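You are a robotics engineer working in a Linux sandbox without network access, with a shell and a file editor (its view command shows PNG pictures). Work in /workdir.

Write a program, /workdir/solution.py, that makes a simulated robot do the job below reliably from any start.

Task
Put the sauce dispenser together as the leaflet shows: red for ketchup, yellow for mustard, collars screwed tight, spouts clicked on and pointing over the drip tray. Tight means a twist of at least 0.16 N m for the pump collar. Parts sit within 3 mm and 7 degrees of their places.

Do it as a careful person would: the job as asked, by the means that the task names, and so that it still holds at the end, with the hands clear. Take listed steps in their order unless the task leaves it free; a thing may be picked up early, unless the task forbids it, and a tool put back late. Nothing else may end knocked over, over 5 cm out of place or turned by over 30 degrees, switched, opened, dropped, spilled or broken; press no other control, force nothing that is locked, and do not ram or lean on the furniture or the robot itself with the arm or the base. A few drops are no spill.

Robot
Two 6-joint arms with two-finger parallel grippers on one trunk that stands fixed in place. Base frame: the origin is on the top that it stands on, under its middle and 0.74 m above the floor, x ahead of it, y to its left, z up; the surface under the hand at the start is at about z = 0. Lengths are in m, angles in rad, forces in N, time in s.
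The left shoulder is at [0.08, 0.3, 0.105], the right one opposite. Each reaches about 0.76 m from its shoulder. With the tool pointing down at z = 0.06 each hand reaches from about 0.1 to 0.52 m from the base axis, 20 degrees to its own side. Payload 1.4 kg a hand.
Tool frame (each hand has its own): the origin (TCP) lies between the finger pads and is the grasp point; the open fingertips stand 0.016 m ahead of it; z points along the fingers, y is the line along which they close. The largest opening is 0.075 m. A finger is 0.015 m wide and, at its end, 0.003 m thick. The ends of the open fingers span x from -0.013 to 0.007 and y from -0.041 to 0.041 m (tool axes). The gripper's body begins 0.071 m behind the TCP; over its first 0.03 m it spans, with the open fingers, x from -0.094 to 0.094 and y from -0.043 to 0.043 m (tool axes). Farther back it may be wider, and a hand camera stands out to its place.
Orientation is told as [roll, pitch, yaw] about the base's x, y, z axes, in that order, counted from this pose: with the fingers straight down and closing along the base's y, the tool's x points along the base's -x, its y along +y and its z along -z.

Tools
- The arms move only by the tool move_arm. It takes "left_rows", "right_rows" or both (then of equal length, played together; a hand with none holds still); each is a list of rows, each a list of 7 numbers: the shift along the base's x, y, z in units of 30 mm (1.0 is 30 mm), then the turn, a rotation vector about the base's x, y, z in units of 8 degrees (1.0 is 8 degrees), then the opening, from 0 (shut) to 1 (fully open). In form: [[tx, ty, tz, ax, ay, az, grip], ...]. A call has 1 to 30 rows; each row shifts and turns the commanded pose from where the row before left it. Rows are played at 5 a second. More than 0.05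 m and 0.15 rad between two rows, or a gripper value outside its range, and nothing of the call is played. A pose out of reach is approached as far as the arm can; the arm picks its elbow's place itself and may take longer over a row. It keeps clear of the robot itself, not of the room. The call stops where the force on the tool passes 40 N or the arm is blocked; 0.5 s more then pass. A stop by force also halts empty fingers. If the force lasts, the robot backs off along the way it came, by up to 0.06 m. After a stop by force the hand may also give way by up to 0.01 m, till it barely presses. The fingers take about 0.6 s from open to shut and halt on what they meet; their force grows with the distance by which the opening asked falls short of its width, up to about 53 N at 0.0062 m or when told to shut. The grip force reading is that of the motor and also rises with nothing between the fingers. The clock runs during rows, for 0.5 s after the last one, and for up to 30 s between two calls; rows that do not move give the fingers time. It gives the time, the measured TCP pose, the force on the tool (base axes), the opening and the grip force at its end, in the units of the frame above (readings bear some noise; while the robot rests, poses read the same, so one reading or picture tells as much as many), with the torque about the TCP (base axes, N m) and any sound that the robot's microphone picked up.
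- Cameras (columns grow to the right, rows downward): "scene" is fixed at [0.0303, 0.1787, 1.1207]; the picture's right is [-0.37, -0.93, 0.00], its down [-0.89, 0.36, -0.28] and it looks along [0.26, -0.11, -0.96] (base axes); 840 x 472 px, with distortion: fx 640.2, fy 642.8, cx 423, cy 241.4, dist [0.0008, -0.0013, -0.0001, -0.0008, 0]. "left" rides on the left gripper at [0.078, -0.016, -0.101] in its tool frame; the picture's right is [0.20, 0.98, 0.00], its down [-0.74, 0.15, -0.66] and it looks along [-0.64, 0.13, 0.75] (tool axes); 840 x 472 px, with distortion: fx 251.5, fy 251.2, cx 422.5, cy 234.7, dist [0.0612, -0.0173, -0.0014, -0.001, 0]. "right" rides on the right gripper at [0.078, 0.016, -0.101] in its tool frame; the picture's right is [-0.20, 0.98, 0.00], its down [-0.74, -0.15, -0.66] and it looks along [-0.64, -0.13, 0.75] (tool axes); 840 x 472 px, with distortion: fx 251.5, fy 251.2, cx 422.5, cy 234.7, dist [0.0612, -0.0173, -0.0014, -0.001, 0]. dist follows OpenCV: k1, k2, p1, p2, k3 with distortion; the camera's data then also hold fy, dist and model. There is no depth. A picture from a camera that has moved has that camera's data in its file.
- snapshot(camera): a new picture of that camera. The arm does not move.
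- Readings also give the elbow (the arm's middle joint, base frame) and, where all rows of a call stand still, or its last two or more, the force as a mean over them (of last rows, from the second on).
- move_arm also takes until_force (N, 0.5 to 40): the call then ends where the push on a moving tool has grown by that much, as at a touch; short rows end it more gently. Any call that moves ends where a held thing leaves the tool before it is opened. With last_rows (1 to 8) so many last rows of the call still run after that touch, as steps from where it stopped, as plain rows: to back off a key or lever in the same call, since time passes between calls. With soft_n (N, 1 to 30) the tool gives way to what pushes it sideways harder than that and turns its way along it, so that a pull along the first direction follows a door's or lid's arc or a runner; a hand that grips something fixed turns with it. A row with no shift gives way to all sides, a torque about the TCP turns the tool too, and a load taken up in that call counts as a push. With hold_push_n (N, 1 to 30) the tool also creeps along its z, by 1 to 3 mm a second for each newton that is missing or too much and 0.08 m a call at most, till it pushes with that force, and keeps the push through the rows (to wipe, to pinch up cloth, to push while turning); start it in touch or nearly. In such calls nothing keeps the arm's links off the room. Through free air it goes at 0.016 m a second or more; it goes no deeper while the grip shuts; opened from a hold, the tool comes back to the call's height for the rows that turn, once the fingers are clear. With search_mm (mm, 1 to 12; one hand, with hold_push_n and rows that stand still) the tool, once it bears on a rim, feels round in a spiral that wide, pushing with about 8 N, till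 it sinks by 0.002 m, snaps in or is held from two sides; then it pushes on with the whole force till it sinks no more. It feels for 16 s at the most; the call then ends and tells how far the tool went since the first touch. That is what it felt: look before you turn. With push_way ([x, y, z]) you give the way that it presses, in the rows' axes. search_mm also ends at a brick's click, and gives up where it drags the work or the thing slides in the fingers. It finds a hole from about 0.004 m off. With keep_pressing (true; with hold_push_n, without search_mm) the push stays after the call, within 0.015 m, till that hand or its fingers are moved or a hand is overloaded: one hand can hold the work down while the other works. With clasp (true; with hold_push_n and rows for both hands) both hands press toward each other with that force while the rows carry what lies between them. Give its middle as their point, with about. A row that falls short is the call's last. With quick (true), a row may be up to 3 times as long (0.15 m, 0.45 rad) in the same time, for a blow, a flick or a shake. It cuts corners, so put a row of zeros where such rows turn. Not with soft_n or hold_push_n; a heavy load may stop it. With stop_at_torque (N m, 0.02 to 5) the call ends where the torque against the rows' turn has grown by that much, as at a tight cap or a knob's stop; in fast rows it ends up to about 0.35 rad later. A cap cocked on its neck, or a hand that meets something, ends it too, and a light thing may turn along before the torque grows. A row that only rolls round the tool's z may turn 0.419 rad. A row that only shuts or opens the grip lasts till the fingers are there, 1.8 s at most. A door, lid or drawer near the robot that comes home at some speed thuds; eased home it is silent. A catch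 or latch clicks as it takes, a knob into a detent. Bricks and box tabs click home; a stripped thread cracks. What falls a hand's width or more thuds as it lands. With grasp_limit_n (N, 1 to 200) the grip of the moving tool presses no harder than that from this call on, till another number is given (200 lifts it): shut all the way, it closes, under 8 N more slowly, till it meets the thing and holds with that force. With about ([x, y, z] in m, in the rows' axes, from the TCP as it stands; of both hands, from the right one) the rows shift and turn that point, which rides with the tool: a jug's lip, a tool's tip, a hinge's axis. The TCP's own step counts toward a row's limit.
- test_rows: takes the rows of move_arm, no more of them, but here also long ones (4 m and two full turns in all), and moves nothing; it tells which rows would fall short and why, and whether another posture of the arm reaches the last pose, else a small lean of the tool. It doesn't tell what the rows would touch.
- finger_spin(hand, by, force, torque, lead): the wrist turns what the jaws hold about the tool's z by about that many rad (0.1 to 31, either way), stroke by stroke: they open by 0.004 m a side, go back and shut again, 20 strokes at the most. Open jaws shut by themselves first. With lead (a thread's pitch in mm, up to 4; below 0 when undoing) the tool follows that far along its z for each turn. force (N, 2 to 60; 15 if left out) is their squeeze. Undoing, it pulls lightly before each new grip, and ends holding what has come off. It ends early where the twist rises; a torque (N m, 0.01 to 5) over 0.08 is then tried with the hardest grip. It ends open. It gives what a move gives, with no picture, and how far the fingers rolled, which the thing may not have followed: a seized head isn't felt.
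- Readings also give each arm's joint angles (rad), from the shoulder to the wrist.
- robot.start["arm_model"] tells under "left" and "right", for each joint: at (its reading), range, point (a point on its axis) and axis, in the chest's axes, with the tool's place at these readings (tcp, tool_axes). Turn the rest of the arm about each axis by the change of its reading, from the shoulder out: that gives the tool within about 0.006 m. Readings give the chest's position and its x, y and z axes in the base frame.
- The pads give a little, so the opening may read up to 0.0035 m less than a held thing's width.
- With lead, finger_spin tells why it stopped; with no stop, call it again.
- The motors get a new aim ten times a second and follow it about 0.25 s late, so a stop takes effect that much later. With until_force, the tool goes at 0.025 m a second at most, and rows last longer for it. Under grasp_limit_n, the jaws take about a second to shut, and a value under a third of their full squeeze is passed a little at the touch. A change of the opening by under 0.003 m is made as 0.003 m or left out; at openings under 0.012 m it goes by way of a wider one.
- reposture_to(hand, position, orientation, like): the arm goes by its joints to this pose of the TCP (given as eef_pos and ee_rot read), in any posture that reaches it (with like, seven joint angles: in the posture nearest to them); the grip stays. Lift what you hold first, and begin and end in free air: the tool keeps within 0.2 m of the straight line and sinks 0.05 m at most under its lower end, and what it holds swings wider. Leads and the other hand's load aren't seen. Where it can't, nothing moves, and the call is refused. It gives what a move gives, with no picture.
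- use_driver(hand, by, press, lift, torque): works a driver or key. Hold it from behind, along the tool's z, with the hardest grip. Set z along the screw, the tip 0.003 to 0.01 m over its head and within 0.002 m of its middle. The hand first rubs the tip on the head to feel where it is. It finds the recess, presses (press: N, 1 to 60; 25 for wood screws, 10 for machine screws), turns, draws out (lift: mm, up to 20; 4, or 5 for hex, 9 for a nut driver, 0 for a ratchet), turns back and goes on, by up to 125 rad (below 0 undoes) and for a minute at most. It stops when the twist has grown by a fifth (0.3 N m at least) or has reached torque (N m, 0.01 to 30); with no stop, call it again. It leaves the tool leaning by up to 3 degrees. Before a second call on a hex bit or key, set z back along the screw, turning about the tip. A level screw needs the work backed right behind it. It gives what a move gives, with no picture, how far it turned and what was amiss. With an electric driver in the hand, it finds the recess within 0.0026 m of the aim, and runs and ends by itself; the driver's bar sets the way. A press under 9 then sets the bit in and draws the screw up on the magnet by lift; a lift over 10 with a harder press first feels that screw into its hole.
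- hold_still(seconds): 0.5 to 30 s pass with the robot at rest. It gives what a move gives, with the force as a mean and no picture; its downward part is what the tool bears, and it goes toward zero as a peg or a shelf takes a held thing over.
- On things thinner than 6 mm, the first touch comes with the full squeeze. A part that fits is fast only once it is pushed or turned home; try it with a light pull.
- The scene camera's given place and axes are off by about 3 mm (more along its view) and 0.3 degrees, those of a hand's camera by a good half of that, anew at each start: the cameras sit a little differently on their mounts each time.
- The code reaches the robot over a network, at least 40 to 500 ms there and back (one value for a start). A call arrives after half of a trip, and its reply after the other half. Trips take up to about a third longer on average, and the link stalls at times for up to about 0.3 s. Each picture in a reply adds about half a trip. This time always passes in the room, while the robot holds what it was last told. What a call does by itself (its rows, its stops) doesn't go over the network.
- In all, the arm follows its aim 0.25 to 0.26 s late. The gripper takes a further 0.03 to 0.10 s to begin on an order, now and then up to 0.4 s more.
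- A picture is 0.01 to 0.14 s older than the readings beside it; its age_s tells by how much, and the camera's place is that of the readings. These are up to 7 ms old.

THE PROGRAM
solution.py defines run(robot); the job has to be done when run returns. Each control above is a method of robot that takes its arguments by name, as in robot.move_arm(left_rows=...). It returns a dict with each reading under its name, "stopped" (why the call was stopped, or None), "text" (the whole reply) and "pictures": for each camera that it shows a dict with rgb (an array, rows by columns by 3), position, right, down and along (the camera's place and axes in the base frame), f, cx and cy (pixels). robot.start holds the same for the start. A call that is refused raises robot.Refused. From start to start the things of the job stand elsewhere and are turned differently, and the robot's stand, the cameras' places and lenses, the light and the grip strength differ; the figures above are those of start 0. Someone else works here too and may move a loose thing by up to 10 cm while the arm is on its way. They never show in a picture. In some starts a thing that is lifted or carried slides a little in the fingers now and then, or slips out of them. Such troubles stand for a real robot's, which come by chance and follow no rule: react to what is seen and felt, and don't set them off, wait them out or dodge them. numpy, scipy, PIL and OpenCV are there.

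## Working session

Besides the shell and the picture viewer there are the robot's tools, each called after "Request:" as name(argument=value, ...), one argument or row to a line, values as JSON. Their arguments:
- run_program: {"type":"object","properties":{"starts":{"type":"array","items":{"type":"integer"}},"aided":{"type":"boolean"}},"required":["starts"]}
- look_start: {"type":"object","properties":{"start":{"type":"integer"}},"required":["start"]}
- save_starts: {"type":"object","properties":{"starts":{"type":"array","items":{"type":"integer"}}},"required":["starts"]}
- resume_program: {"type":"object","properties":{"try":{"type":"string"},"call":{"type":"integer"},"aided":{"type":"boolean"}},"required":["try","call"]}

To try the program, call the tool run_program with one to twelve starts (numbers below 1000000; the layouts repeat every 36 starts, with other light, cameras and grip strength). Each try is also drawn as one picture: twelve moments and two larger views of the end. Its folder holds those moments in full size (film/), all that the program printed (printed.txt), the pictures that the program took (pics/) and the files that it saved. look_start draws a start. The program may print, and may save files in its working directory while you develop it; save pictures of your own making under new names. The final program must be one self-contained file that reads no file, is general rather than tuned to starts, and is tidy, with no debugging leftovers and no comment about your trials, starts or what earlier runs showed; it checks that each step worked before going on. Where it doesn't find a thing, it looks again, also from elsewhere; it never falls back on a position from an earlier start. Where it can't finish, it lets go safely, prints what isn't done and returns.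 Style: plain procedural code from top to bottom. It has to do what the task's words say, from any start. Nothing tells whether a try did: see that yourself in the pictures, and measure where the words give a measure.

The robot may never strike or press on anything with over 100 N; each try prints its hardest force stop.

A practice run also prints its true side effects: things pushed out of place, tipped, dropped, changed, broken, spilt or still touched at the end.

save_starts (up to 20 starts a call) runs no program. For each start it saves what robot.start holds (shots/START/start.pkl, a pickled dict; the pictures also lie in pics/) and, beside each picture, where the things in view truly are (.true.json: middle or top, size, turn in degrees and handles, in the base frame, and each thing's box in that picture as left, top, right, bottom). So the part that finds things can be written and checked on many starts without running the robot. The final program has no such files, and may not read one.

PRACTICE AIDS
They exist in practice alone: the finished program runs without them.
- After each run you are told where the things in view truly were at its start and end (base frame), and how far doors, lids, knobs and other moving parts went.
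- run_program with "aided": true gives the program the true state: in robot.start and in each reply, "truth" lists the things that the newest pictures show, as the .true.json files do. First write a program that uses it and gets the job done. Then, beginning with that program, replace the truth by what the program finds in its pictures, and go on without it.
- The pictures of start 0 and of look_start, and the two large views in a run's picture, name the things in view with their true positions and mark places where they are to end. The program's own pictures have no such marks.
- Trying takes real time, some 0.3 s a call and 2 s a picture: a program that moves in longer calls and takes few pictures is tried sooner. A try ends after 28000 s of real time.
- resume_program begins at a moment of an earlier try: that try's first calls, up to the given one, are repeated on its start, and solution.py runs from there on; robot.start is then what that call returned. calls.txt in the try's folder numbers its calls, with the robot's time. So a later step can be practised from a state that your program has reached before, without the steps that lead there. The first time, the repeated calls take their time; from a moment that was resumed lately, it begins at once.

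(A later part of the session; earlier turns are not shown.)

```bash
cd /workdir && cat src/i_grasp.py src/k_job.py
```

```text
# ---------------------------------------------------------------- choosing grasps

TILTS = np.arange(-57, 76, 3) * DEG
BACK_OFF, LIFT = 45 * MM, 35 * MM


def spins(step, first=0, end=360):
    return turn("z", np.arange(first, end, step) * DEG)


def grips(places, tilts=TILTS, pad=(1, 0, 8)):
    """Tool poses with the pad on each place (a frame on the part, closing along its y), at each tilt."""
    tools = turn("y", -tilts) @ DOWN @ shift(*np.multiply(pad, -MM))
    return (np.reshape(places, (-1, 1, 4, 4)) @ tools).reshape(-1, 4, 4)


def part(kind, width, holds, alike, seat, entry, release, capture, force=200, slop=(1.5, 0.7, 1.5, 0.5, 2, 0.01), room=30):
    """How a part is handled.

    holds: tool poses in its frame. alike: the turns that leave it as it is.
    seat, entry, release: the height of its foot when it is home, where it meets its place, and where it is let go.
    capture: how far off it may be and still go in. slop: how it may shift and turn in the grip.
    room: by how much the fingers open beyond its width.
    """
    others = hand_balls("left", width * MM)[2 * len(FINGER_BALLS):]
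    holds = holds[(distance_to(kind, apply(holds, others[:, :3])) - others[:, 3]).min(1) > 0]
    return kind, SimpleNamespace(width=width * MM, opening=min((width + room) * MM, FULL_OPENING), holds=holds, alike=alike,
                                 seat=seat * MM, entry=entry * MM, release=release * MM, capture=capture * MM, force=force, slop=slop)


ROUND = spins(6)
TRAY_HOLDS = grips([shift(0, -23 * MM, 19 * MM) @ spin @ shift(x * MM) for spin in spins(180) for x in (-30, -45, -60, -75)]
                   + [shift(93 * MM, 0, 19 * MM) @ spin for spin in spins(180, 90)], TILTS[TILTS > -16 * DEG])
SPOUT_HOLDS = grips(shift(z=14 * MM) @ spins(180, 90)[:, None] @ spins(10, -40, 41), TILTS[TILTS > -37 * DEG])
SPOUT_HOLDS = SPOUT_HOLDS[distance_to("spout", apply(SPOUT_HOLDS, hand_balls("left", 36 * MM)[:, :3])).min(1) > 1.5 * MM]
BALL_TURNS = (ROUND[:, None] @ shift(z=9.5 * MM) @ turn("y", -TILTS[TILTS > -37 * DEG]) @ shift(z=-9.5 * MM)).reshape(-1, 4, 4)
PARTS = dict([
    part("tray", 2, TRAY_HOLDS, spins(180), 4, 17, 5, 2.5, slop=(1.5, 0.7, 1.5, 2, 2, 0.7), room=20),
    part("barrel", 36, grips(shift(z=93 * MM)), ROUND, 29, 104, 31, 2.4),
    part("ball", 19, grips(shift(z=9.5 * MM), np.zeros(1), (1, 0, 9.5)), BALL_TURNS, 33.5, 124, 128.5, 4, force=25, room=22),
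    part("spring", 26, grips(shift(z=32 * MM)), ROUND, 55, 126, 108, 1.1, slop=(2, 1, 2, 1, 1, 0.01)),
    part("plunger", 13, grips(shift(z=68 * MM)), ROUND, 95, 126, 97, 2.4),
    part("collar", 47.4, grips(shift(z=34 * MM)), ROUND, 92, 139, 102, 2.2),
    part("spout", 34, SPOUT_HOLDS, spins(360), 163, 175, 164, 1.5, slop=(1.5, 0.7, 1.5, 0.5, 2, 2)),
])
BARREL_MOUTH = 110 * MM  # the height of the collar's foot where its bore meets the barrel
ROD_TOP = PARTS["spout"].entry


def approach_height(kind):
    """Where a part's foot comes to before it goes down to its place; a collar has to clear the rod."""
    return (ROD_TOP if kind == "collar" else PARTS[kind].entry) + 16 * MM


def strain(hand, tools, opening, skip):
    """How awkward each tool pose is; infinite where the hand can't go."""
    q = joints_for(hand, tools)
    room, cost = joint_room(q), np.full(len(tools), np.inf)
    can = room > 0.035
    if can.any():
        gap = clearance(hand, q[can], opening, skip, at_work=True)
        reach = norm(tools[can, :2, 3] - base_of(hand)[:2], axis=1)
        awkward = 0.03 / room[can] + 0.006 / (np.maximum(gap, 0) + 0.003) + 0.3 * q[can, 4] ** 2 + 0.05 * q[can, 5] ** 2 + reach ** 2
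        cost[can] = np.where(gap > -4 * MM, awkward + 4 * ramp(-gap, 0, 4 * MM), np.inf)
    return cost


def stand_offs(hand, tools, opening, skip):
    """For each tool pose, where the hand best waits before closing in (back along its fingers, or above), and the strain there."""
    back, above = tools @ shift(z=-BACK_OFF), shift(z=BACK_OFF) @ tools
    costs = strain(hand, back, opening, skip), strain(hand, above, opening, skip) + 0.5
    return np.where((costs[0] <= costs[1])[:, None, None], back, above), np.minimum(*costs)


def stand_off(hand, tool, skip=None):
    return stand_offs(hand, tool[None], S.opening[hand], skip)[0][0]


def ways_to_hold(hand, thing, T, rise, holds):
    """For each hold of the thing at pose T: the cost of its best version, and that tool pose.

    The hand must also be able to back off, and to lift the thing by rise.
    """
    how = PARTS[thing.kind]
    tools = (T @ how.alike[:, None] @ holds).reshape(-1, 4, 4)
    cost = 0.5 * np.arccos(-tools[:, 2, 2].clip(-1, 1)) ** 2
    for failed in S.failed:
        cost += 0.5 * (failed.hand == hand) * (np.minimum(*[norm(tools - T, axis=(1, 2)) for T in (failed.take, failed.put)]) < 0.45)
    cost += strain(hand, tools, how.opening, thing) / 2
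    can = np.isfinite(cost)
    cost[can] += (strain(hand, shift(z=rise) @ tools[can], how.width, thing) + stand_offs(hand, tools[can], how.opening, thing)[1]) / 2
    cost = cost.reshape(len(how.alike), -1)
    best = cost.argmin(0), np.arange(cost.shape[1])
    off_centre = norm(holds[:, :2, 3], axis=1) ** 2 * 100 * (thing.kind == "tray")
    return cost[best] + off_centre, tools.reshape(*cost.shape, 4, 4)[best]


def options(thing, T, rise=LIFT):
    return {hand: ways_to_hold(hand, thing, T, rise, PARTS[thing.kind].holds) for hand in SIDE}


def easiest(ways):
    return min(ways[hand][0].min() for hand in SIDE)


def cheapest(thing, take, put, goal):
    """The best plan for one hand to take the thing and put it at the goal, from the options for each."""
    hand = min(SIDE, key=lambda hand: (take[hand][0] + put[hand][0]).min())
    costs = take[hand][0] + put[hand][0]
    k = costs.argmin()
    return SimpleNamespace(thing=thing, hand=hand, cost=costs[k], take=take[hand][1][k], put=put[hand][1][k], goal=goal)


def free_spots(thing):
    """Poses in which the thing can be set down well clear of all else, the handiest first."""
    places = np.array([[x, y, 0] for x in np.arange(0.16, 0.53, 0.04) for y in np.arange(-0.52, 0.53, 0.04)])
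    gap = gap_to_things(places + [0, 0, 0.015], np.ptp(POINTS[thing.kind][:, :2], axis=0).min() / 2, thing)
    reach = np.array([norm(places - base_of(hand), axis=1) for hand in SIDE])
    merit = 4 * gap - np.maximum(reach.max(0), 0.36) - 3 * np.maximum(0.22 - reach.min(0), 0)
    chosen = []
    for place in places[np.argsort(-merit)][np.sort(-merit) < 1]:
        if len(chosen) < 14 and all(norm(place - other) > 0.07 for other in chosen):
            poses = spins(45, 0, {"spout": 360, "tray": 180}.get(thing.kind, 1))
            poses = shift(*place) @ (np.r_[poses, spins(60) @ LYING[thing.kind]] if thing.kind in LYING and lying(thing.T) else poses)
            poses = poses[gap_to_things(apply(poses, SURFACE_BALLS[thing.kind][:, :3]), 0, thing).min(1) > 25 * MM]
            chosen += [place] * bool(len(poses))
            yield from poses


def plan_detour(thing, take, put):
    """The best move to a spot on the table from which a hand can bring the thing to its place. Its cost counts both moves."""
    plans = []
    for spot in free_spots(thing):
        there = options(thing, spot)
        plans.append(cheapest(thing, take, there, spot))
        plans[-1].cost += 1 + min(cheapest(thing, there, put, None).cost, 20 + easiest(there))
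    return plans


def plan_clearing(thing):
    """Moves that set aside a part which keeps the hands from the thing."""
    plans, everything = [], S.things
    for other in loose():
        if other.kind in PARTS and 0 < norm(middle_of(other) - middle_of(thing)) < 0.28:
            S.things = [t for t in everything if t is not other]
            freed = easiest(options(thing, thing.T))
            S.things = everything
            if freed < easiest(options(thing, thing.T)) - 2:
                take = options(other, other.T)
                for spot in free_spots(other):
                    if norm(spot[:3, 3] - thing.T[:3, 3]) > 0.25:
                        plans.append(cheapest(other, take, options(other, spot), spot))
                        plans[-1].cost += 3 + freed
    return plans


def plan_move(things, place):
    """The best plan to bring one of the things to the place, or on its way there."""
    kind = things[0].kind
    goal = S.dispenser.T @ PLACES[place] @ shift(z=PARTS[kind].release)
    ways = [(thing, options(thing, thing.T), options(thing, goal, approach_height(kind) - PARTS[kind].release)) for thing in things]
    plans = [cheapest(*way, goal) for way in ways]
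    if min(plan.cost for plan in plans) > 6:
        plans += [plan for way in ways if np.isfinite(easiest(way[1])) for plan in plan_detour(*way)]
        plans += [plan for thing, take, _ in ways if easiest(take) > 4 for plan in plan_clearing(thing)]
    plan = min(plans, key=lambda plan: plan.cost)
    plan.direct = plan.goal is goal
    return plan


# ---------------------------------------------------------------- the job

STEPS = [("tray", "front")] + [(kind, place) for kind in ("barrel", "ball", "spring", "plunger", "collar", "spout")
                               for place in ("red", "yellow")]


def still_missing():
    return [thing for thing in S.missing if thing.kind != "rest"]


def scene_views():
    """Pictures of the scene camera with the arms parked in two ways, so that they hide nothing in both."""
    views = []
    for swing in (-0.15, 1.0):
        for hand in SIDE:
            park(hand, (swing, swing + 0.3, swing - 0.3))
        views.append(look("scene"))
        mark("scene", views[-1])  #DEV
    return views


def look_around(views):
    """Looks all round both arms with the hand cameras till nothing is missing."""
    for swing in (0, -0.8, 0.8, -1.6, 1.6, -2.2):
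        for hand in SIDE:
            if not still_missing():
                return
            S.slack[hand] = np.eye(4)
            poses = shift(*base_of(hand)) @ turn("z", swing * SIDE[hand]) @ shift(np.array([0.26, 0.2, 0.15]), 0, 0.25)
            q = joints_for(hand, poses @ turn("y", -20 * DEG) @ DOWN)
            q = q[joint_room(q) > 0.05]
            q = q[clearance(hand, q, FULL_OPENING) > 25 * MM]
            if len(q) and park(OTHER[hand]) and travel(hand, q[0]):
                views.append(look(hand))
                mark("around", views[-1])  #DEV
                update_map(views)


def survey():
    """Maps the table and calibrates the arms."""
    views = [view_of("scene", S.robot.start["pictures"]["scene"])]
    for hand in SIDE:
        travel(hand, np.r_[S.q[hand][0], TUCKED[1:]])
    views += scene_views()
    update_map(views)
    need(all(thing is not S.dispenser for thing in S.missing), "the dispenser is nowhere to be seen")
    map_room(views)
    views = calibrate(views)
    for thing in loose("ball") + loose("spring"):
        lose(thing, may_lie=False)
    update_map(views)
    look_around(views)
    map_room(views)
    for view in views:  #DEV
        mark("survey", view)  #DEV
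    log("SURVEY", [(t.kind, terr(t)) for t in S.things if terr(t) is None or norm(terr(t)[:2]) > 6], "missing", [t.kind for t in S.missing])  #DEV


def find_again():
    """Looks for what has gone missing: from above, from near where it was last seen, and all round."""
    views = scene_views()
    for thing in still_missing():
        place = middle_of(thing) * [1, 1, 0]
        hand = min(SIDE, key=lambda hand: abs(norm(place - base_of(hand)) - 0.35))
        S.slack[hand], wanted = np.eye(4), len(views) + 2
        for q in lookouts(hand, place) if thing.may_lie and park(OTHER[hand]) else []:
            if len(views) < wanted and travel(hand, q):
                views.append(look(hand))
                mark("again", views[-1])  #DEV
    update_map(views)
    look_around(views)
    return views


def parts_for(kind, place):
    return [thing for thing in loose(kind) if thing.colour in (None, place)]


def bring(kind, place):
    """Picks up a part for the place, by way of a spot on the table if need be. Gives the hand that has it."""
    for _ in range(4):
        views = [look("scene")]
        update_map(views)
        if any(thing.kind in (kind, "dispenser") for thing in S.missing):
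            views = find_again()
        if not parts_for(kind, place):
            S.ghosts = []
            update_map(views)
        need(parts_for(kind, place), f"the {kind} is nowhere to be seen")
        need(all(thing is not S.dispenser for thing in S.missing), "the dispenser is nowhere to be seen")
        S.slack = {hand: np.eye(4) for hand in SIDE}
        plan = plan_move(parts_for(kind, place), place)
        need(np.isfinite(plan.cost), f"no hand can reach the {kind}")
        pick(plan)
        if plan.direct:
            return plan.hand
        set_down(plan.hand, plan.goal)
    raise Setback(f"no hand can bring the {kind} to its place")


def recover():
    """Leaves both hands empty and clear of things."""
    for hand in SIDE:
        thing = S.held[hand]
        if thing and holding(hand):
            attempt(put_aside, hand)
        if S.held[hand]:
            let_go(hand)
            lose(thing)
        elif clearance(hand, S.q[hand][None], S.opening[hand])[0] < 15 * MM:
            set_grip(hand, S.opening[hand] + 15 * MM * (S.grip[hand] == 0))
            back_off(hand)


def attempt(action, *arguments):
    """True if the action gets done."""
    try:
        action(*arguments)
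        return True
    except (Setback, S.robot.Refused, np.linalg.LinAlgError) as trouble:
        print("Setback:", trouble)
        log("SETBACK", trouble)  #DEV
        return False


def do_step(kind, place):
    if not fitted(kind, place):
        fit(bring(kind, place), place)
    if kind == "collar":
        screw_down(place)


def carry_out(kind, place):
    """Does one step. After a setback it is tried again, by preference with another hold."""
    S.failed = []
    for _ in range(8):
        S.plan = None
        if attempt(do_step, kind, place):
            log("DONE", kind, place)  #DEV
            return True
        S.failed += [S.plan] if S.plan else []
        attempt(recover)
    return False


def run(robot):
    begin(robot)
    steps = list(STEPS)
    if attempt(survey):
        checkpoint(steps)  #DEV
        while steps and carry_out(*steps[0]):
            steps.pop(0)
            checkpoint(steps)  #DEV
    for hand in SIDE:
        park(hand)
    print("Not done: " + ", ".join(f"{kind} ({place})" for kind, place in steps) if steps else "The dispenser is put together.")
```

```bash
cd /workdir && sed -n 1,300p src/j_handle.py
```

```text
# ---------------------------------------------------------------- picking up and setting down

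class Setback(Exception):
    """Something didn't go as planned; the step is taken up again."""


def need(condition, trouble):
    if not condition:
        raise Setback(trouble)


def go_to(hand, tool):
    """Travels to a tool pose. What pictures told of the arm's error doesn't hold there."""
    S.slack[hand] = np.eye(4)
    take_readings(S.reply)
    arrived = travel(hand, joints_for(hand, tool))
    if S.held[hand]:
        need(holding(hand), f"the {S.held[hand].kind} slipped out of the fingers")
    need(arrived, "no free way for the arm")


def add_slack(view, correction):
    """Corrects where the picture's camera, and with it the hand, is believed to be."""
    hand = view.camera
    S.slack[hand], view.T = correction @ S.slack[hand], correction @ view.T
    if S.held[hand]:
        S.held[hand].T = correction @ S.held[hand].T


def see_loose(hand, thing, lift=1.5):
    """Finds the thing in the hand's picture. Gives how far from its supposed place it is.

    lift: by how many mm the hand's height over the table is in doubt.
    """
    view, before, floor = look(hand), thing.T, lowest(thing)
    if floor > 3.5 * MM and thing.kind != "ball":
        score = match = fit_near(view, thing, before, before, [3, 3, 3, 3, 3, 2 if thing.kind in HEADINGS else 0.01])
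    else:
        mask_known([view], thing)
        thing.T = climb([view], thing, before)
        match = fit_resting(view, thing, before, lift)
        score = evidence([view], thing, thing.T)[0]
        level = shift(z=floor - lowest(thing))
        add_slack(view, level)
        thing.T = level @ thing.T
    log("  loose", thing.kind, round(score, 2), round(match, 2), difference(thing.T, before)[:3] / MM, "err", terr(thing))  #DEV
    mark("loose", view)  #DEV
    if match < 0.3 or (score < 0.2 and match < 0.7):
        S.ghosts.append((thing.kind, before[:3, 3]))
        lose(thing)
        raise Setback(f"the {thing.kind} is no longer where it was")
    return norm(thing.T[:3, 3] - before[:3, 3])


def holding(hand):
    return S.opening[hand] > max(PARTS[S.held[hand].kind].width - 5 * MM, 0.8 * MM)


def fit_held(view):
    """The pose near the believed one that lays the held part best over the picture, and how well it does."""
    thing, tool = S.held[view.camera], tool_now(view.camera)
    along = np.cross(tool[:3, 1], thing.T[:3, 2])
    grip = pose(tool[:3, 3], np.array([along, tool[:3, 1], np.cross(along, tool[:3, 1])]).T / [norm(along), 1, norm(along)])
    believed, fits = thing.T, []
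    for drop in (0,) if thing.kind == "tray" else (0, 3, 6, 10):
        thing.T = shift(z=-drop * MM) @ believed
        motion, match = refit(view, [thing], grip, PARTS[thing.kind].slop, np.zeros(6), 0 if drop or thing.kind in SHINY else 0.5)
        fits.append((motion @ thing.T, match - bool(drop) * (0.15 if thing.kind in SHINY else 0.04)))
    thing.T = believed
    return max(fits, key=lambda fit: fit[1])


def check_held(view, just_lifted=False):
    """Measures how the part sits in the fingers. Later on, it counts as slid only if that fits the picture clearly better."""
    thing, tool = S.held[view.camera], tool_now(view.camera)
    need(holding(view.camera), f"the {thing.kind} slipped out of the fingers")
    before = refine(view, [thing], tool, [0.3] * 6, reaches=(2, 2))[1]
    for gain in (-1 if just_lifted else 0.1, 0.04, 0.04):
        T, match = fit_held(view)
        D.held = f"held {before:.2f} {match:.2f} {difference(T @ inv(thing.in_hand), tool) / [MM, MM, MM, DEG, DEG, DEG]}" if gain != 0.04 else D.held  #DEV
        if match < before + gain:
            break
        log("    slid?", round(before, 2), round(match, 2), difference(T, thing.T) / [MM, MM, MM, DEG, DEG, DEG]) if gain > 0 else mark("held", view)  #DEV
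        thing.T, thing.in_hand, before = T, inv(tool) @ T, match
    need(before > 0.3, f"the {thing.kind} doesn't sit in the fingers as it should")


def touch_table(hand):
    """Feels for the table with the fingertips, and corrects the hand's believed height by it."""
    tips = np.vstack([(FINGER_HULLS[0][:4] + [0, S.opening[hand] / 2, 0]) * [1, side, 1] for side in (-1, 1)])

    def height():
        return apply(tool_now(hand), tips)[:, 2].min()

    D.sunk = []  #DEV
    if not sink(hand, lambda: height() < -8 * MM) and height() < 5 * MM:
        log("  touched", D.sunk, round(height() / MM, 1), "slack", round(S.slack[hand][2, 3] / MM, 1))  #DEV
        S.slack[hand] = shift(z=-height()) @ S.slack[hand]


def squeezed(hand, thing, hold):
    """The thing's pose in the tool's frame once the pads have centred it and laid it flat."""
    in_hand = inv(tool_now(hand)) @ thing.T
    grip = shift(*(in_hand @ hold)[:3, 3])
    twist = np.cross((in_hand @ hold)[:3, 1], [0, 1, 0]) * (thing.kind != "ball")
    twist -= in_hand[:3, 2] * (twist @ in_hand[:3, 2]) * (thing.kind != "tray")
    return nudged(grip, np.r_[0, -grip[1, 3], 0, twist]) @ inv(grip) @ in_hand


def lift_clear(hand):
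    """Lifts what the hand holds off the table, or out of its place in the dispenser."""
    thing = S.held[hand]
    rise = approach_height(thing.kind) - thing.T[2, 3] if lowest(thing) > 20 * MM else 0
    return glide(hand, shift(z=max(rise, LIFT)) @ tool_now(hand))


def pick(plan):
    """Takes the thing and lifts it. Its frame is then the one that it is to have at the plan's goal."""
    hand, thing, how = plan.hand, plan.thing, PARTS[plan.thing.kind]
    hold, S.plan = inv(thing.T) @ plan.take, plan
    log("PICK", thing.kind, hand, round(plan.cost, 2), "tilt", round(np.arccos(-plan.take[2, 2]) / DEG), round(np.arccos(-plan.put[2, 2]) / DEG), "at", thing.T[:2, 3], "to", plan.goal[:3, 3], "lying" * int(lying(thing.T)))  #DEV
    park(OTHER[hand])
    set_grip(hand, how.opening)
    away = inv(plan.take) @ stand_off(hand, plan.take, thing)
    go_to(hand, plan.take @ away)
    need(see_loose(hand, thing) < 20 * MM, f"the {thing.kind} has been moved")
    settle(hand, thing.T @ hold @ away, 4 * MM)
    need(glide(hand, thing.T @ hold @ shift(*away[:3, 3] / 15)), f"the hand can't get to the {thing.kind}")
    feel = thing.kind == "ball" and lowest(thing) < 3.5 * MM
    if feel:
        touch_table(hand)
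    need(see_loose(hand, thing, 0.01 if feel else 1.5) < 12 * MM, f"the {thing.kind} has been moved")
    settle(hand, thing.T @ hold)
    log("  miss", difference(thing.T @ hold, tool_now(hand))[:3] / MM)  #DEV
    need(norm(difference(thing.T @ hold, tool_now(hand))[:3]) < 4 * MM, f"the hand can't get to the {thing.kind}")
    set_grip(hand, 0, how.force)
    thing.in_hand, thing.state, S.held[hand] = squeezed(hand, thing, hold), "held", thing
    need(holding(hand) and S.opening[hand] < how.width + 4 * MM, f"the fingers missed the {thing.kind}")
    lift_clear(hand)
    need(holding(hand), f"the {thing.kind} slipped out of the fingers")
    if thing.kind != "ball":
        check_held(look(hand), just_lifted=True)
    log("  lifted", round(S.opening[hand] / MM, 1), D.held, "err", terr(thing))  #DEV
    thing.in_hand = thing.in_hand @ hold @ inv(plan.put) @ plan.goal
    take_readings(S.reply)


def sink(hand, done, steps=10):
    """Lets the hand down by the shoulder alone, a little at a time. True once done(), False if it meets something."""
    resync(hand)
    command, lever, stalls = S.q[hand] + DROOP, -jacobian(hand, np.zeros(3))[2, 1], 0
    for _ in range(steps):
        if done() or stalls == 2:
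            break
        before = tool_now(hand)[2, 3]
        command[1] = S.q[hand][1] + DROOP[1] + FRICTION[1] + 0.011 + 0.008 * stalls
        moved = send(hand, [command] * 2) and before - tool_now(hand)[2, 3] > lever * (0.003 + 0.003 * stalls)
        stalls = 0 if moved else stalls + 1 if S.synced[hand] else 2
        D.sunk.append(round(float(tool_now(hand)[2, 3] / MM), 1))  #DEV
    reached = done()
    relax(hand)
    return reached


def back_off(hand):
    return glide(hand, stand_off(hand, tool_now(hand))) or glide(hand, shift(z=BACK_OFF) @ tool_now(hand))


def let_go(hand):
    thing = S.held[hand]
    set_grip(hand, PARTS[thing.kind].opening)
    thing.state, S.held[hand] = "loose", None
    back_off(hand)


def set_down(hand, spot):
    thing = S.held[hand]
    go_to(hand, shift(z=LIFT) @ spot @ inv(thing.in_hand))
    if thing.kind != "ball":
        check_held(look(hand))
    over = shift(z=7 * MM) @ spot @ inv(thing.in_hand)
    glide(hand, over)
    settle(hand, over, 2 * MM)
    D.sunk = []  #DEV
    sink(hand, lambda: lowest(thing) < -8 * MM)
    log("  set down", D.sunk, thing.T[:3, 3])  #DEV
    let_go(hand)
    thing.T = nudged(spot, difference(thing.T, spot) * [1, 1, 0, 0, 0, 1])


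def put_aside(hand):
    """Sets what the hand holds down on the table, as it is held."""
    thing = S.held[hand]
    lift_clear(hand)
    ways = [(*ways_to_hold(hand, thing, spot, LIFT, inv(thing.in_hand)[None]), spot) for spot in free_spots(thing)]
    need(ways, f"no room to set the {thing.kind} down")
    cost, tool, spot = min(ways, key=lambda way: way[0][0])
    need(np.isfinite(cost[0]), f"no room to set the {thing.kind} down")
    thing.in_hand = inv(tool[0]) @ spot
    set_down(hand, spot)


# ---------------------------------------------------------------- fitting a part

def seat_of(kind, place):
    return PLACES[place] @ shift(z=PARTS[kind].seat)


def fitted(kind, place):
    return next((t for t in S.things if t.state == "fitted" and t.kind == kind and t.place == place), None)


def past_held(view):
    """The picture without the pixels at and near what its hand holds."""
    thing, mask = S.held[view.camera], view.robot.astype(np.uint8)
    for pixels in silhouettes(view, thing.kind, thing.T) if thing else []:
        paint(mask, pixels)
    return SimpleNamespace(**{**vars(view), "robot": cv2.dilate(mask, np.ones((5, 5))) > 0})


def take_bearings(hand, place, but=None):
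    """Looks, and corrects the hand's believed pose by the dispenser in the picture."""
    view = look(hand)
    frame = S.dispenser.T @ PLACES[place] @ shift(z=0.1 * (place != "front"))
    undo = inv(S.slack[hand])
    add_slack(view, undo)
    marks = [S.dispenser] + [t for t in S.things if t.state == "fitted" and t.kind in ("barrel", "collar") and t is not but]
    motion, match = refit(past_held(view), marks, frame, [4, 4, 3, 0.5, 0.5, 0.7], difference(undo @ frame, frame))
    add_slack(view, inv(motion))
    D.bear = f"bear {match:.2f} {difference(motion @ frame, frame) / [MM, MM, MM, DEG, DEG, DEG]}"  #DEV
    if match < 0.45:
        mark("nobearing", view)  #DEV
        log(D.bear)  #DEV
        S.slack[hand] = np.eye(4)
        lose(S.dispenser)
        raise Setback("the dispenser is no longer where it was")
    return view


def find_mouth(view, kind, place):
    """The pose in which a part just meets its place: over the barrel's bore, or over the top of the rod."""
    mouth = S.dispenser.T @ PLACES[place] @ shift(z=PARTS[kind].entry)
    if kind in ("collar", "spout"):
        plunger, upright = fitted("plunger", place), S.dispenser.T @ seat_of("plunger", place)
        fit_near(view, plunger, upright, upright, [0.6, 0.6, 0.3, 1.5, 1.5, 0.01], 0.4)
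        mouth[:2, 3] = apply(plunger.T, POINTS["plunger"].max(0) * [0, 0, 1])[:2]
        log("  rod", (mouth[:2, 3] - upright[:2, 3]) / MM)  #DEV
    return mouth


def sinking_slope(hand):
    """The way that the held part's foot takes when the shoulder alone moves, for each unit of height."""
    arc = jacobian(hand, S.held[hand].in_hand[:3, 3])[:3, 1]
    return arc / arc[2]


def line_up(hand, place, goal, capture):
    """Brings the held part to a little over the goal, from where the shoulder alone will take it there."""
    thing = S.held[hand]
    tilt, spin = {"tray": (0.06, 0.09), "spout": (0.015, 0.03)}.get(thing.kind, (0.015, 0.003))
    within = np.clip(0.35 * capture, 0.45 * MM, 1 * MM)

    def state():
        slope, weights = sinking_slope(hand), np.diag([1, 1, 0.2, tilt, tilt, spin])
        weights[:2, 2] = -slope[:2]
        over = shift(*slope * 4.5 * MM) @ goal
        error = weights @ difference(over, thing.T)
        return over, weights, max(norm(error[:2]) / within, norm(error[2:]) / (0.9 * MM))

    trims = 0  #DEV
    for looks in range(8):
        view = take_bearings(hand, place)
        if thing.kind not in SHINY:
            check_held(view)
        if state()[2] < 1 + 0.1 * looks:
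            break
        S.synced[hand] &= looks % 3 != 2
        for _ in range(4):
            over, weights, miss = state()
            if miss < 0.9:
                break
            trims += 1  #DEV
            if norm(over[:3, 3] - thing.T[:3, 3]) > 8 * MM:
                glide(hand, over @ inv(thing.in_hand))
            else:
                trim(hand, over @ inv(thing.in_hand), thing.in_hand[:3, 3], weights)
    mark("hover", view)  #DEV
    log("  lined", looks, trims, round(state()[2], 1), D.bear, D.held, "rel", rel_err(thing))  #DEV
    need(holding(hand), f"the {thing.kind} slipped out of the fingers")
    need(state()[2] < 3, f"the {thing.kind} can't be lined up")


def search(hand, width):
    """Feels round in a spiral till the held part sinks into its hole."""
    take_readings(S.robot.move_arm(**{hand + "_rows": [[0.0] * 6 + [S.grip[hand]]] * 5}, hold_push_n=5, search_mm=width, push_way=[0, 0, -1]))
    S.command, S.synced = dict(S.q), dict.fromkeys(SIDE, False)
```

```bash
cd /workdir && sed -n 300,560p src/j_handle.py
```

```text
def come_down(hand, place, goal, capture):
    """Takes the held part straight over the goal and lines it up there."""
    thing = S.held[hand]
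    if thing.kind == "collar":
        settle(hand, shift(z=thing.T[2, 3] - goal[2, 3]) @ goal @ inv(thing.in_hand), 3 * MM)
    glide(hand, shift(z=9 * MM) @ goal @ inv(thing.in_hand))
    line_up(hand, place, goal, capture)


def enter(hand, place, view, mouth, depth, capture):
    """Feels the held part into the mouth. Each miss narrows down how wrong the pictures are, and so the next aim."""
    thing = S.held[hand]
    random = np.random.default_rng(0)
    ray = (mouth[:3, 3] - view.T[:3, 3]) / norm(mouth[:3, 3] - view.T[:3, 3])
    errors = (0.7 * random.standard_t(4, (1500, 3)) + 1.3 * random.standard_t(4, (1500, 1)) * ray) * MM
    odds, aim = np.ones(len(errors)), np.zeros(3)

    def inside():
        return thing.T[2, 3] < mouth[2, 3] + aim[2] - depth

    for _ in range(9):
        log("  high", D.bear, D.held, "rel", rel_err(thing), "aim", aim / MM)  #DEV
        come_down(hand, place, shift(*aim) @ mouth, capture)
        D.sunk = []  #DEV
        above, slope = thing.T[:3, 3] - mouth[:3, 3], sinking_slope(hand)
        entered = sink(hand, inside)
        met = above + slope * (thing.T[2, 3] - mouth[2, 3] - above[2])
        log("  sunk", entered, D.sunk, (thing.T[:3, 3] - mouth[:3, 3]) / MM, met / MM)  #DEV
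        if not entered and capture < 1.2 * MM:
            search(hand, 7 if thing.kind == "spring" else 4)
            entered = inside() and norm(thing.T[:2, 3] - mouth[:2, 3]) < 9 * MM
            log("  searched", entered, (thing.T[:3, 3] - mouth[:3, 3]) / MM, rel_err(thing))  #DEV
        if entered:
            return aim * [1, 1, 0]
        true = met + errors
        odds *= (0.1 + ramp(norm(true[:, :2], axis=1) / capture, 0.6, 1.2)) / (1 + ((true[:, 2] + 0.7 * MM) / (1.5 * MM)) ** 2) ** 2
        chances = (norm(errors[:300, None, :2] - errors[:, :2], axis=2) < capture) @ odds
        aim = -np.r_[errors[chances.argmax(), :2], odds @ errors[:, 2] / odds.sum()]
        glide(hand, shift(z=16 * MM) @ tool_now(hand))
        check_held(take_bearings(hand, place))
    raise Setback(f"the {thing.kind} won't go into its place")


def lower(hand, goal):
    """Lowers the held part to the goal in short steps. Gives how far above it the part is stopped."""
    thing = S.held[hand]
    for _ in range(12):
        height = thing.T[2, 3] - goal[2, 3]
        step = min(height, 12 * MM)
        if height < 1.5 * MM:
            break
        glide(hand, shift(z=height - step) @ goal @ inv(thing.in_hand), 5 * MM)
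        if thing.T[2, 3] - goal[2, 3] > height - 0.3 * step:
            break
    log("  lowered", (thing.T[:3, 3] - goal[:3, 3]) / MM, S.reply[hand + "_force"])  #DEV
    return thing.T[2, 3] - goal[2, 3]


def push_command(hand, point, force):
    """The change of the joint commands that makes a point of the tool push down with the force."""
    return -force * jacobian(hand, point)[2] / STIFFNESS


def lay_in(hand, place):
    """Dips the tray's far front corner into the recess, slides it into the recess's corner and lays the tray flat."""
    tray, recess = S.held[hand], S.dispenser.T @ PLACES[place]
    far = -np.sign(inv(tray.in_hand)[0, 3])

    def at(toward_corner, height, dip):
        return recess @ shift(far * toward_corner * MM, -toward_corner * MM, height * MM) @ turn("x", 6 * DEG * dip) @ turn("y", far * 2 * DEG * dip)

    for _ in range(4):
        come_down(hand, place, at(-5, PARTS["tray"].entry / MM, 1), PARTS["tray"].capture)
        D.sunk = []  #DEV
        sink(hand, lambda: tray.T[2, 3] < 2 * MM)
        log("  sunk", D.sunk, (inv(recess) @ tray.T)[:3, 3] / MM, rel_err(tray))  #DEV
        touch = tray.T[2, 3] / MM
        stations = np.array([(-5, touch, 1), (6, touch - 3, 1), (4, touch - 9, 0), (-1, touch - 9, 0)])
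        for start, end in zip(stations, stations[1:]):
            path = joints_for(hand, at(*np.linspace(start, end, 7).T) @ inv(tray.in_hand))
            resync(hand)
            send(hand, leading(hand, path) + push_command(hand, np.zeros(3), 1.5))
            log("  slid", difference(inv(recess) @ tray.T, np.eye(4)) / [MM, MM, MM, DEG, DEG, DEG], S.reply[hand + "_force"])  #DEV
        relax(hand)
        mark("slid", look(hand)), log("    ", round(touch - tray.T[2, 3] / MM, 1), rel_err(tray), brief(truth_of(tray)))  #DEV
        if tray.T[2, 3] / MM < min(touch - 4, 7.5):
            return
        glide(hand, shift(z=20 * MM) @ tool_now(hand))
        check_held(take_bearings(hand, place))
    raise Setback("the tray won't go into its recess")


def click_on(hand):
    """Presses the spout down, harder and harder, till it clicks."""
    foot, snaps = S.held[hand].in_hand[:3, 3], S.snaps
    for force in (3, 6, 9, 12, 15, 18, 21, 25, 29):
        down = np.linalg.solve(jacobian(hand, foot), [0, 0, -3 * MM, 0, 0, 0])
        resync(hand)
        send(hand, [S.q[hand] + DROOP + push_command(hand, foot, force) + down + (abs(down) > 0.002) * np.sign(down) * FRICTION] * 2)
        log("  press", force, S.reply[hand + "_force"], round(S.held[hand].T[2, 3] / MM, 1))  #DEV
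        if S.snaps > snaps:
            break
    relax(hand)
    need(S.snaps > snaps, "the spout doesn't click on")


def check_seated(hand, thing, place):
    """Looks whether the part that was let go is in its place."""
    view = take_bearings(hand, place)
    seat = S.dispenser.T @ seat_of(thing.kind, place)
    if thing.kind in SHINY:
        barrel = fitted("barrel", place)
        match = refine(view, [barrel], barrel.T, [0.5] * 6, reaches=(2, 2))[1]
        log("  mouth", round(match, 2), D.bear)  #DEV
        mark("seated", view)  #DEV
        need(match > 0.4, f"the {thing.kind} didn't drop into the barrel")
        return
    thing.T = start = shift(z=9 * MM) @ seat if thing.kind == "collar" else seat
    tilt = 5 if thing.kind == "collar" else 2
    match = fit_near(view, thing, start, start, [1.5, 1.5, 3, tilt, tilt, 2 if thing.kind in HEADINGS else 0.01])
    off = difference(thing.T, start)
    log("  seated", round(match, 2), off / [MM, MM, MM, DEG, DEG, DEG], D.bear, brief(truth_of(thing)))  #DEV
    mark("seated", view)  #DEV
    rise = (apply(thing.T, POINTS[thing.kind]) - apply(start, POINTS[thing.kind]))[:, 2].max()
    need(match > 0.4 and norm(off[:2]) < 4 * MM and rise < (6 if thing.kind == "collar" else 4) * MM, f"the {thing.kind} isn't in its place")


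def fit(hand, place):
    thing = S.held[hand]
    how = PARTS[thing.kind]
    go_to(hand, S.dispenser.T @ PLACES[place] @ shift(z=approach_height(thing.kind)) @ inv(thing.in_hand))
    view = take_bearings(hand, place)
    if thing.kind != "ball":
        check_held(view)
    mark("high", view)  #DEV
    if thing.kind == "tray":
        lay_in(hand, place)
    elif thing.kind == "ball":
        come_down(hand, place, S.dispenser.T @ PLACES[place] @ shift(z=how.entry), how.capture)
    else:
        aim = enter(hand, place, view, find_mouth(view, thing.kind, place), 6.5 * MM, how.capture)
        if thing.kind == "collar":
            aim = enter(hand, place, view, S.dispenser.T @ PLACES[place] @ shift(z=BARREL_MOUTH), 5 * MM, 0.8 * MM)
        need(lower(hand, shift(*aim) @ S.dispenser.T @ PLACES[place] @ shift(z=how.release)) < 8 * MM, f"the {thing.kind} jams")
    if thing.kind == "spout":
        click_on(hand)
    let_go(hand)
    if thing.kind in SHINY:
        thing.T = S.dispenser.T @ seat_of(thing.kind, place)
    check_seated(hand, thing, place)
    if thing.kind != "collar":
        thing.T = S.dispenser.T @ seat_of(thing.kind, place)
    thing.state, thing.place, thing.seat = "fitted", place, inv(S.dispenser.T) @ thing.T


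# ---------------------------------------------------------------- screwing a collar down

SCREW_OPENING, PITCH = 68 * MM, 3 * MM


def plan_strokes(collar, place):
    """The hand, the hold and the angles about the neck that give a long stroke."""
    angles, best = np.arange(-360, 360, 5) * DEG, None
    low, high = (S.dispenser.T @ seat_of("collar", place) @ shift(z=z) @ turn("z", angles[:72]) for z in (0, 11 * MM))
    for hand in SIDE:
        for hold in PARTS["collar"].holds[::2]:
            cost = np.max([strain(hand, tools, SCREW_OPENING, collar) for tools in (low @ hold, high @ hold)], axis=0)
            cost = np.tile(cost, 2)
            for count in (25, 21, 17, 13, 9, 6):
                worst = np.lib.stride_tricks.sliding_window_view(cost, count).max(1)
                total = worst.min() + 25 / count + 0.5 * np.arccos(-hold[2, 2]) ** 2
                if np.isfinite(total) and (best is None or total < best.cost):
                    best = SimpleNamespace(cost=total, hand=hand, hold=hold, angles=angles[worst.argmin():][:count])
    need(best, "no hand can turn the collar")
    return best


def is_tight(hand, hold, idle):
    """Twists the collar with the full grip. True if it resists well beyond the idle torque of a free stroke."""
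    set_grip(hand, 0)
    for _ in range(5):
        before = tool_now(hand)
        neck = shift(*(before @ inv(hold))[:3, 3])
        resync(hand)
        if not send(hand, leading(hand, joints_for(hand, neck @ turn("z", [-0.055]) @ inv(neck) @ before))):
            break
        gave, twist = -difference(tool_now(hand), before)[5], S.reply[hand + "_torque"][2]
        log("  twist", round(gave, 3), twist, idle)  #DEV
        if twist > max(idle, 0.1) + 0.3:
            return True
        if gave > 0.04 and twist < idle + 0.1:
            break
    return False


def screw_down(place):
    """Turns the collar clockwise in strokes. The light grip is a clutch: it slips rather than strip the thread."""
    collar = fitted("collar", place)
    plan = plan_strokes(collar, place)
    hand, angles = plan.hand, plan.angles
    log("SCREW", hand, round(np.arccos(-plan.hold[2, 2]) / DEG), angles[[0, -1]] / DEG, round(plan.cost, 2))  #DEV
    seat = S.dispenser.T @ seat_of("collar", place)

    def upright():
        return shift(z=max(collar.T[2, 3] - seat[2, 3], 0)) @ seat

    def tools(angles):
        return upright() @ turn("z", angles) @ plan.hold

    def measure():
        view, before = take_bearings(hand, place, collar), collar.T
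        match = fit_near(view, collar, upright(), upright(), [0.5, 0.5, 2, 1, 1, 0.01])
        mark("screw", view)  #DEV
        log("  collar", round(match, 2), round((collar.T[2, 3] - seat[2, 3]) / MM, 1), D.bear[:9], brief(truth_of(collar)))  #DEV
        collar.T = collar.T if match > 0.35 else before
        collar.seat = inv(S.dispenser.T) @ collar.T
        need(match > 0.35, "the collar can't be seen on its neck")
        return collar.T[2, 3] - seat[2, 3]

    park(OTHER[hand])
    set_grip(hand, SCREW_OPENING)
    half = len(angles) // 2
    go_to(hand, stand_off(hand, tools(angles[half]), collar))
    measure()
    need(glide(hand, tools(angles[half])), "the hand can't get to the collar")
    back, smooth, tight, idle = angles[half:], True, False, []
    for stroke in range(int(2000 * DEG / np.ptp(angles))):
        follow(hand, joints_for(hand, tools(back[1::2])))
        if stroke % 3 == 0:
            settle(hand, tools(angles[-1]), 3 * MM)
            measure()
        settle(hand, tools(angles[-1]), 1.5 * MM)
        set_grip(hand, 0, 12)
        need(abs(S.opening[hand] - PARTS["collar"].width) < 5 * MM, "the fingers missed the collar")
        if not smooth or collar.T[2, 3] - seat[2, 3] < 2.5 * MM:
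            tight = is_tight(hand, plan.hold, np.median(idle or 0.1))
            if tight:
                break
            set_grip(hand, 0, 12)
        resync(hand)
        smooth = send(hand, leading(hand, joints_for(hand, tools(angles[-2::-1]))) + push_command(hand, np.zeros(3), 3))
        idle.append(S.reply[hand + "_torque"][2])
        smooth = smooth and idle[-1] < 0.2
        log("  stroke", round(S.reply[hand + "_grasp_force"], 1), S.reply[hand + "_torque"], S.reply[hand + "_force"])  #DEV
        relax(hand)
        set_grip(hand, SCREW_OPENING)
        collar.T, back = shift(z=-PITCH * np.ptp(angles) / (2 * np.pi)) @ collar.T, angles
    relax(hand)
    set_grip(hand, SCREW_OPENING)
    follow(hand, joints_for(hand, tools(angles[-2:half - 1:-1] if tight else angles[1:half + 1])))
    back_off(hand)
    need(tight and measure() < 4 * MM, "the collar isn't screwed down tight")
    collar.T, collar.seat = seat, seat_of("collar", place)
```

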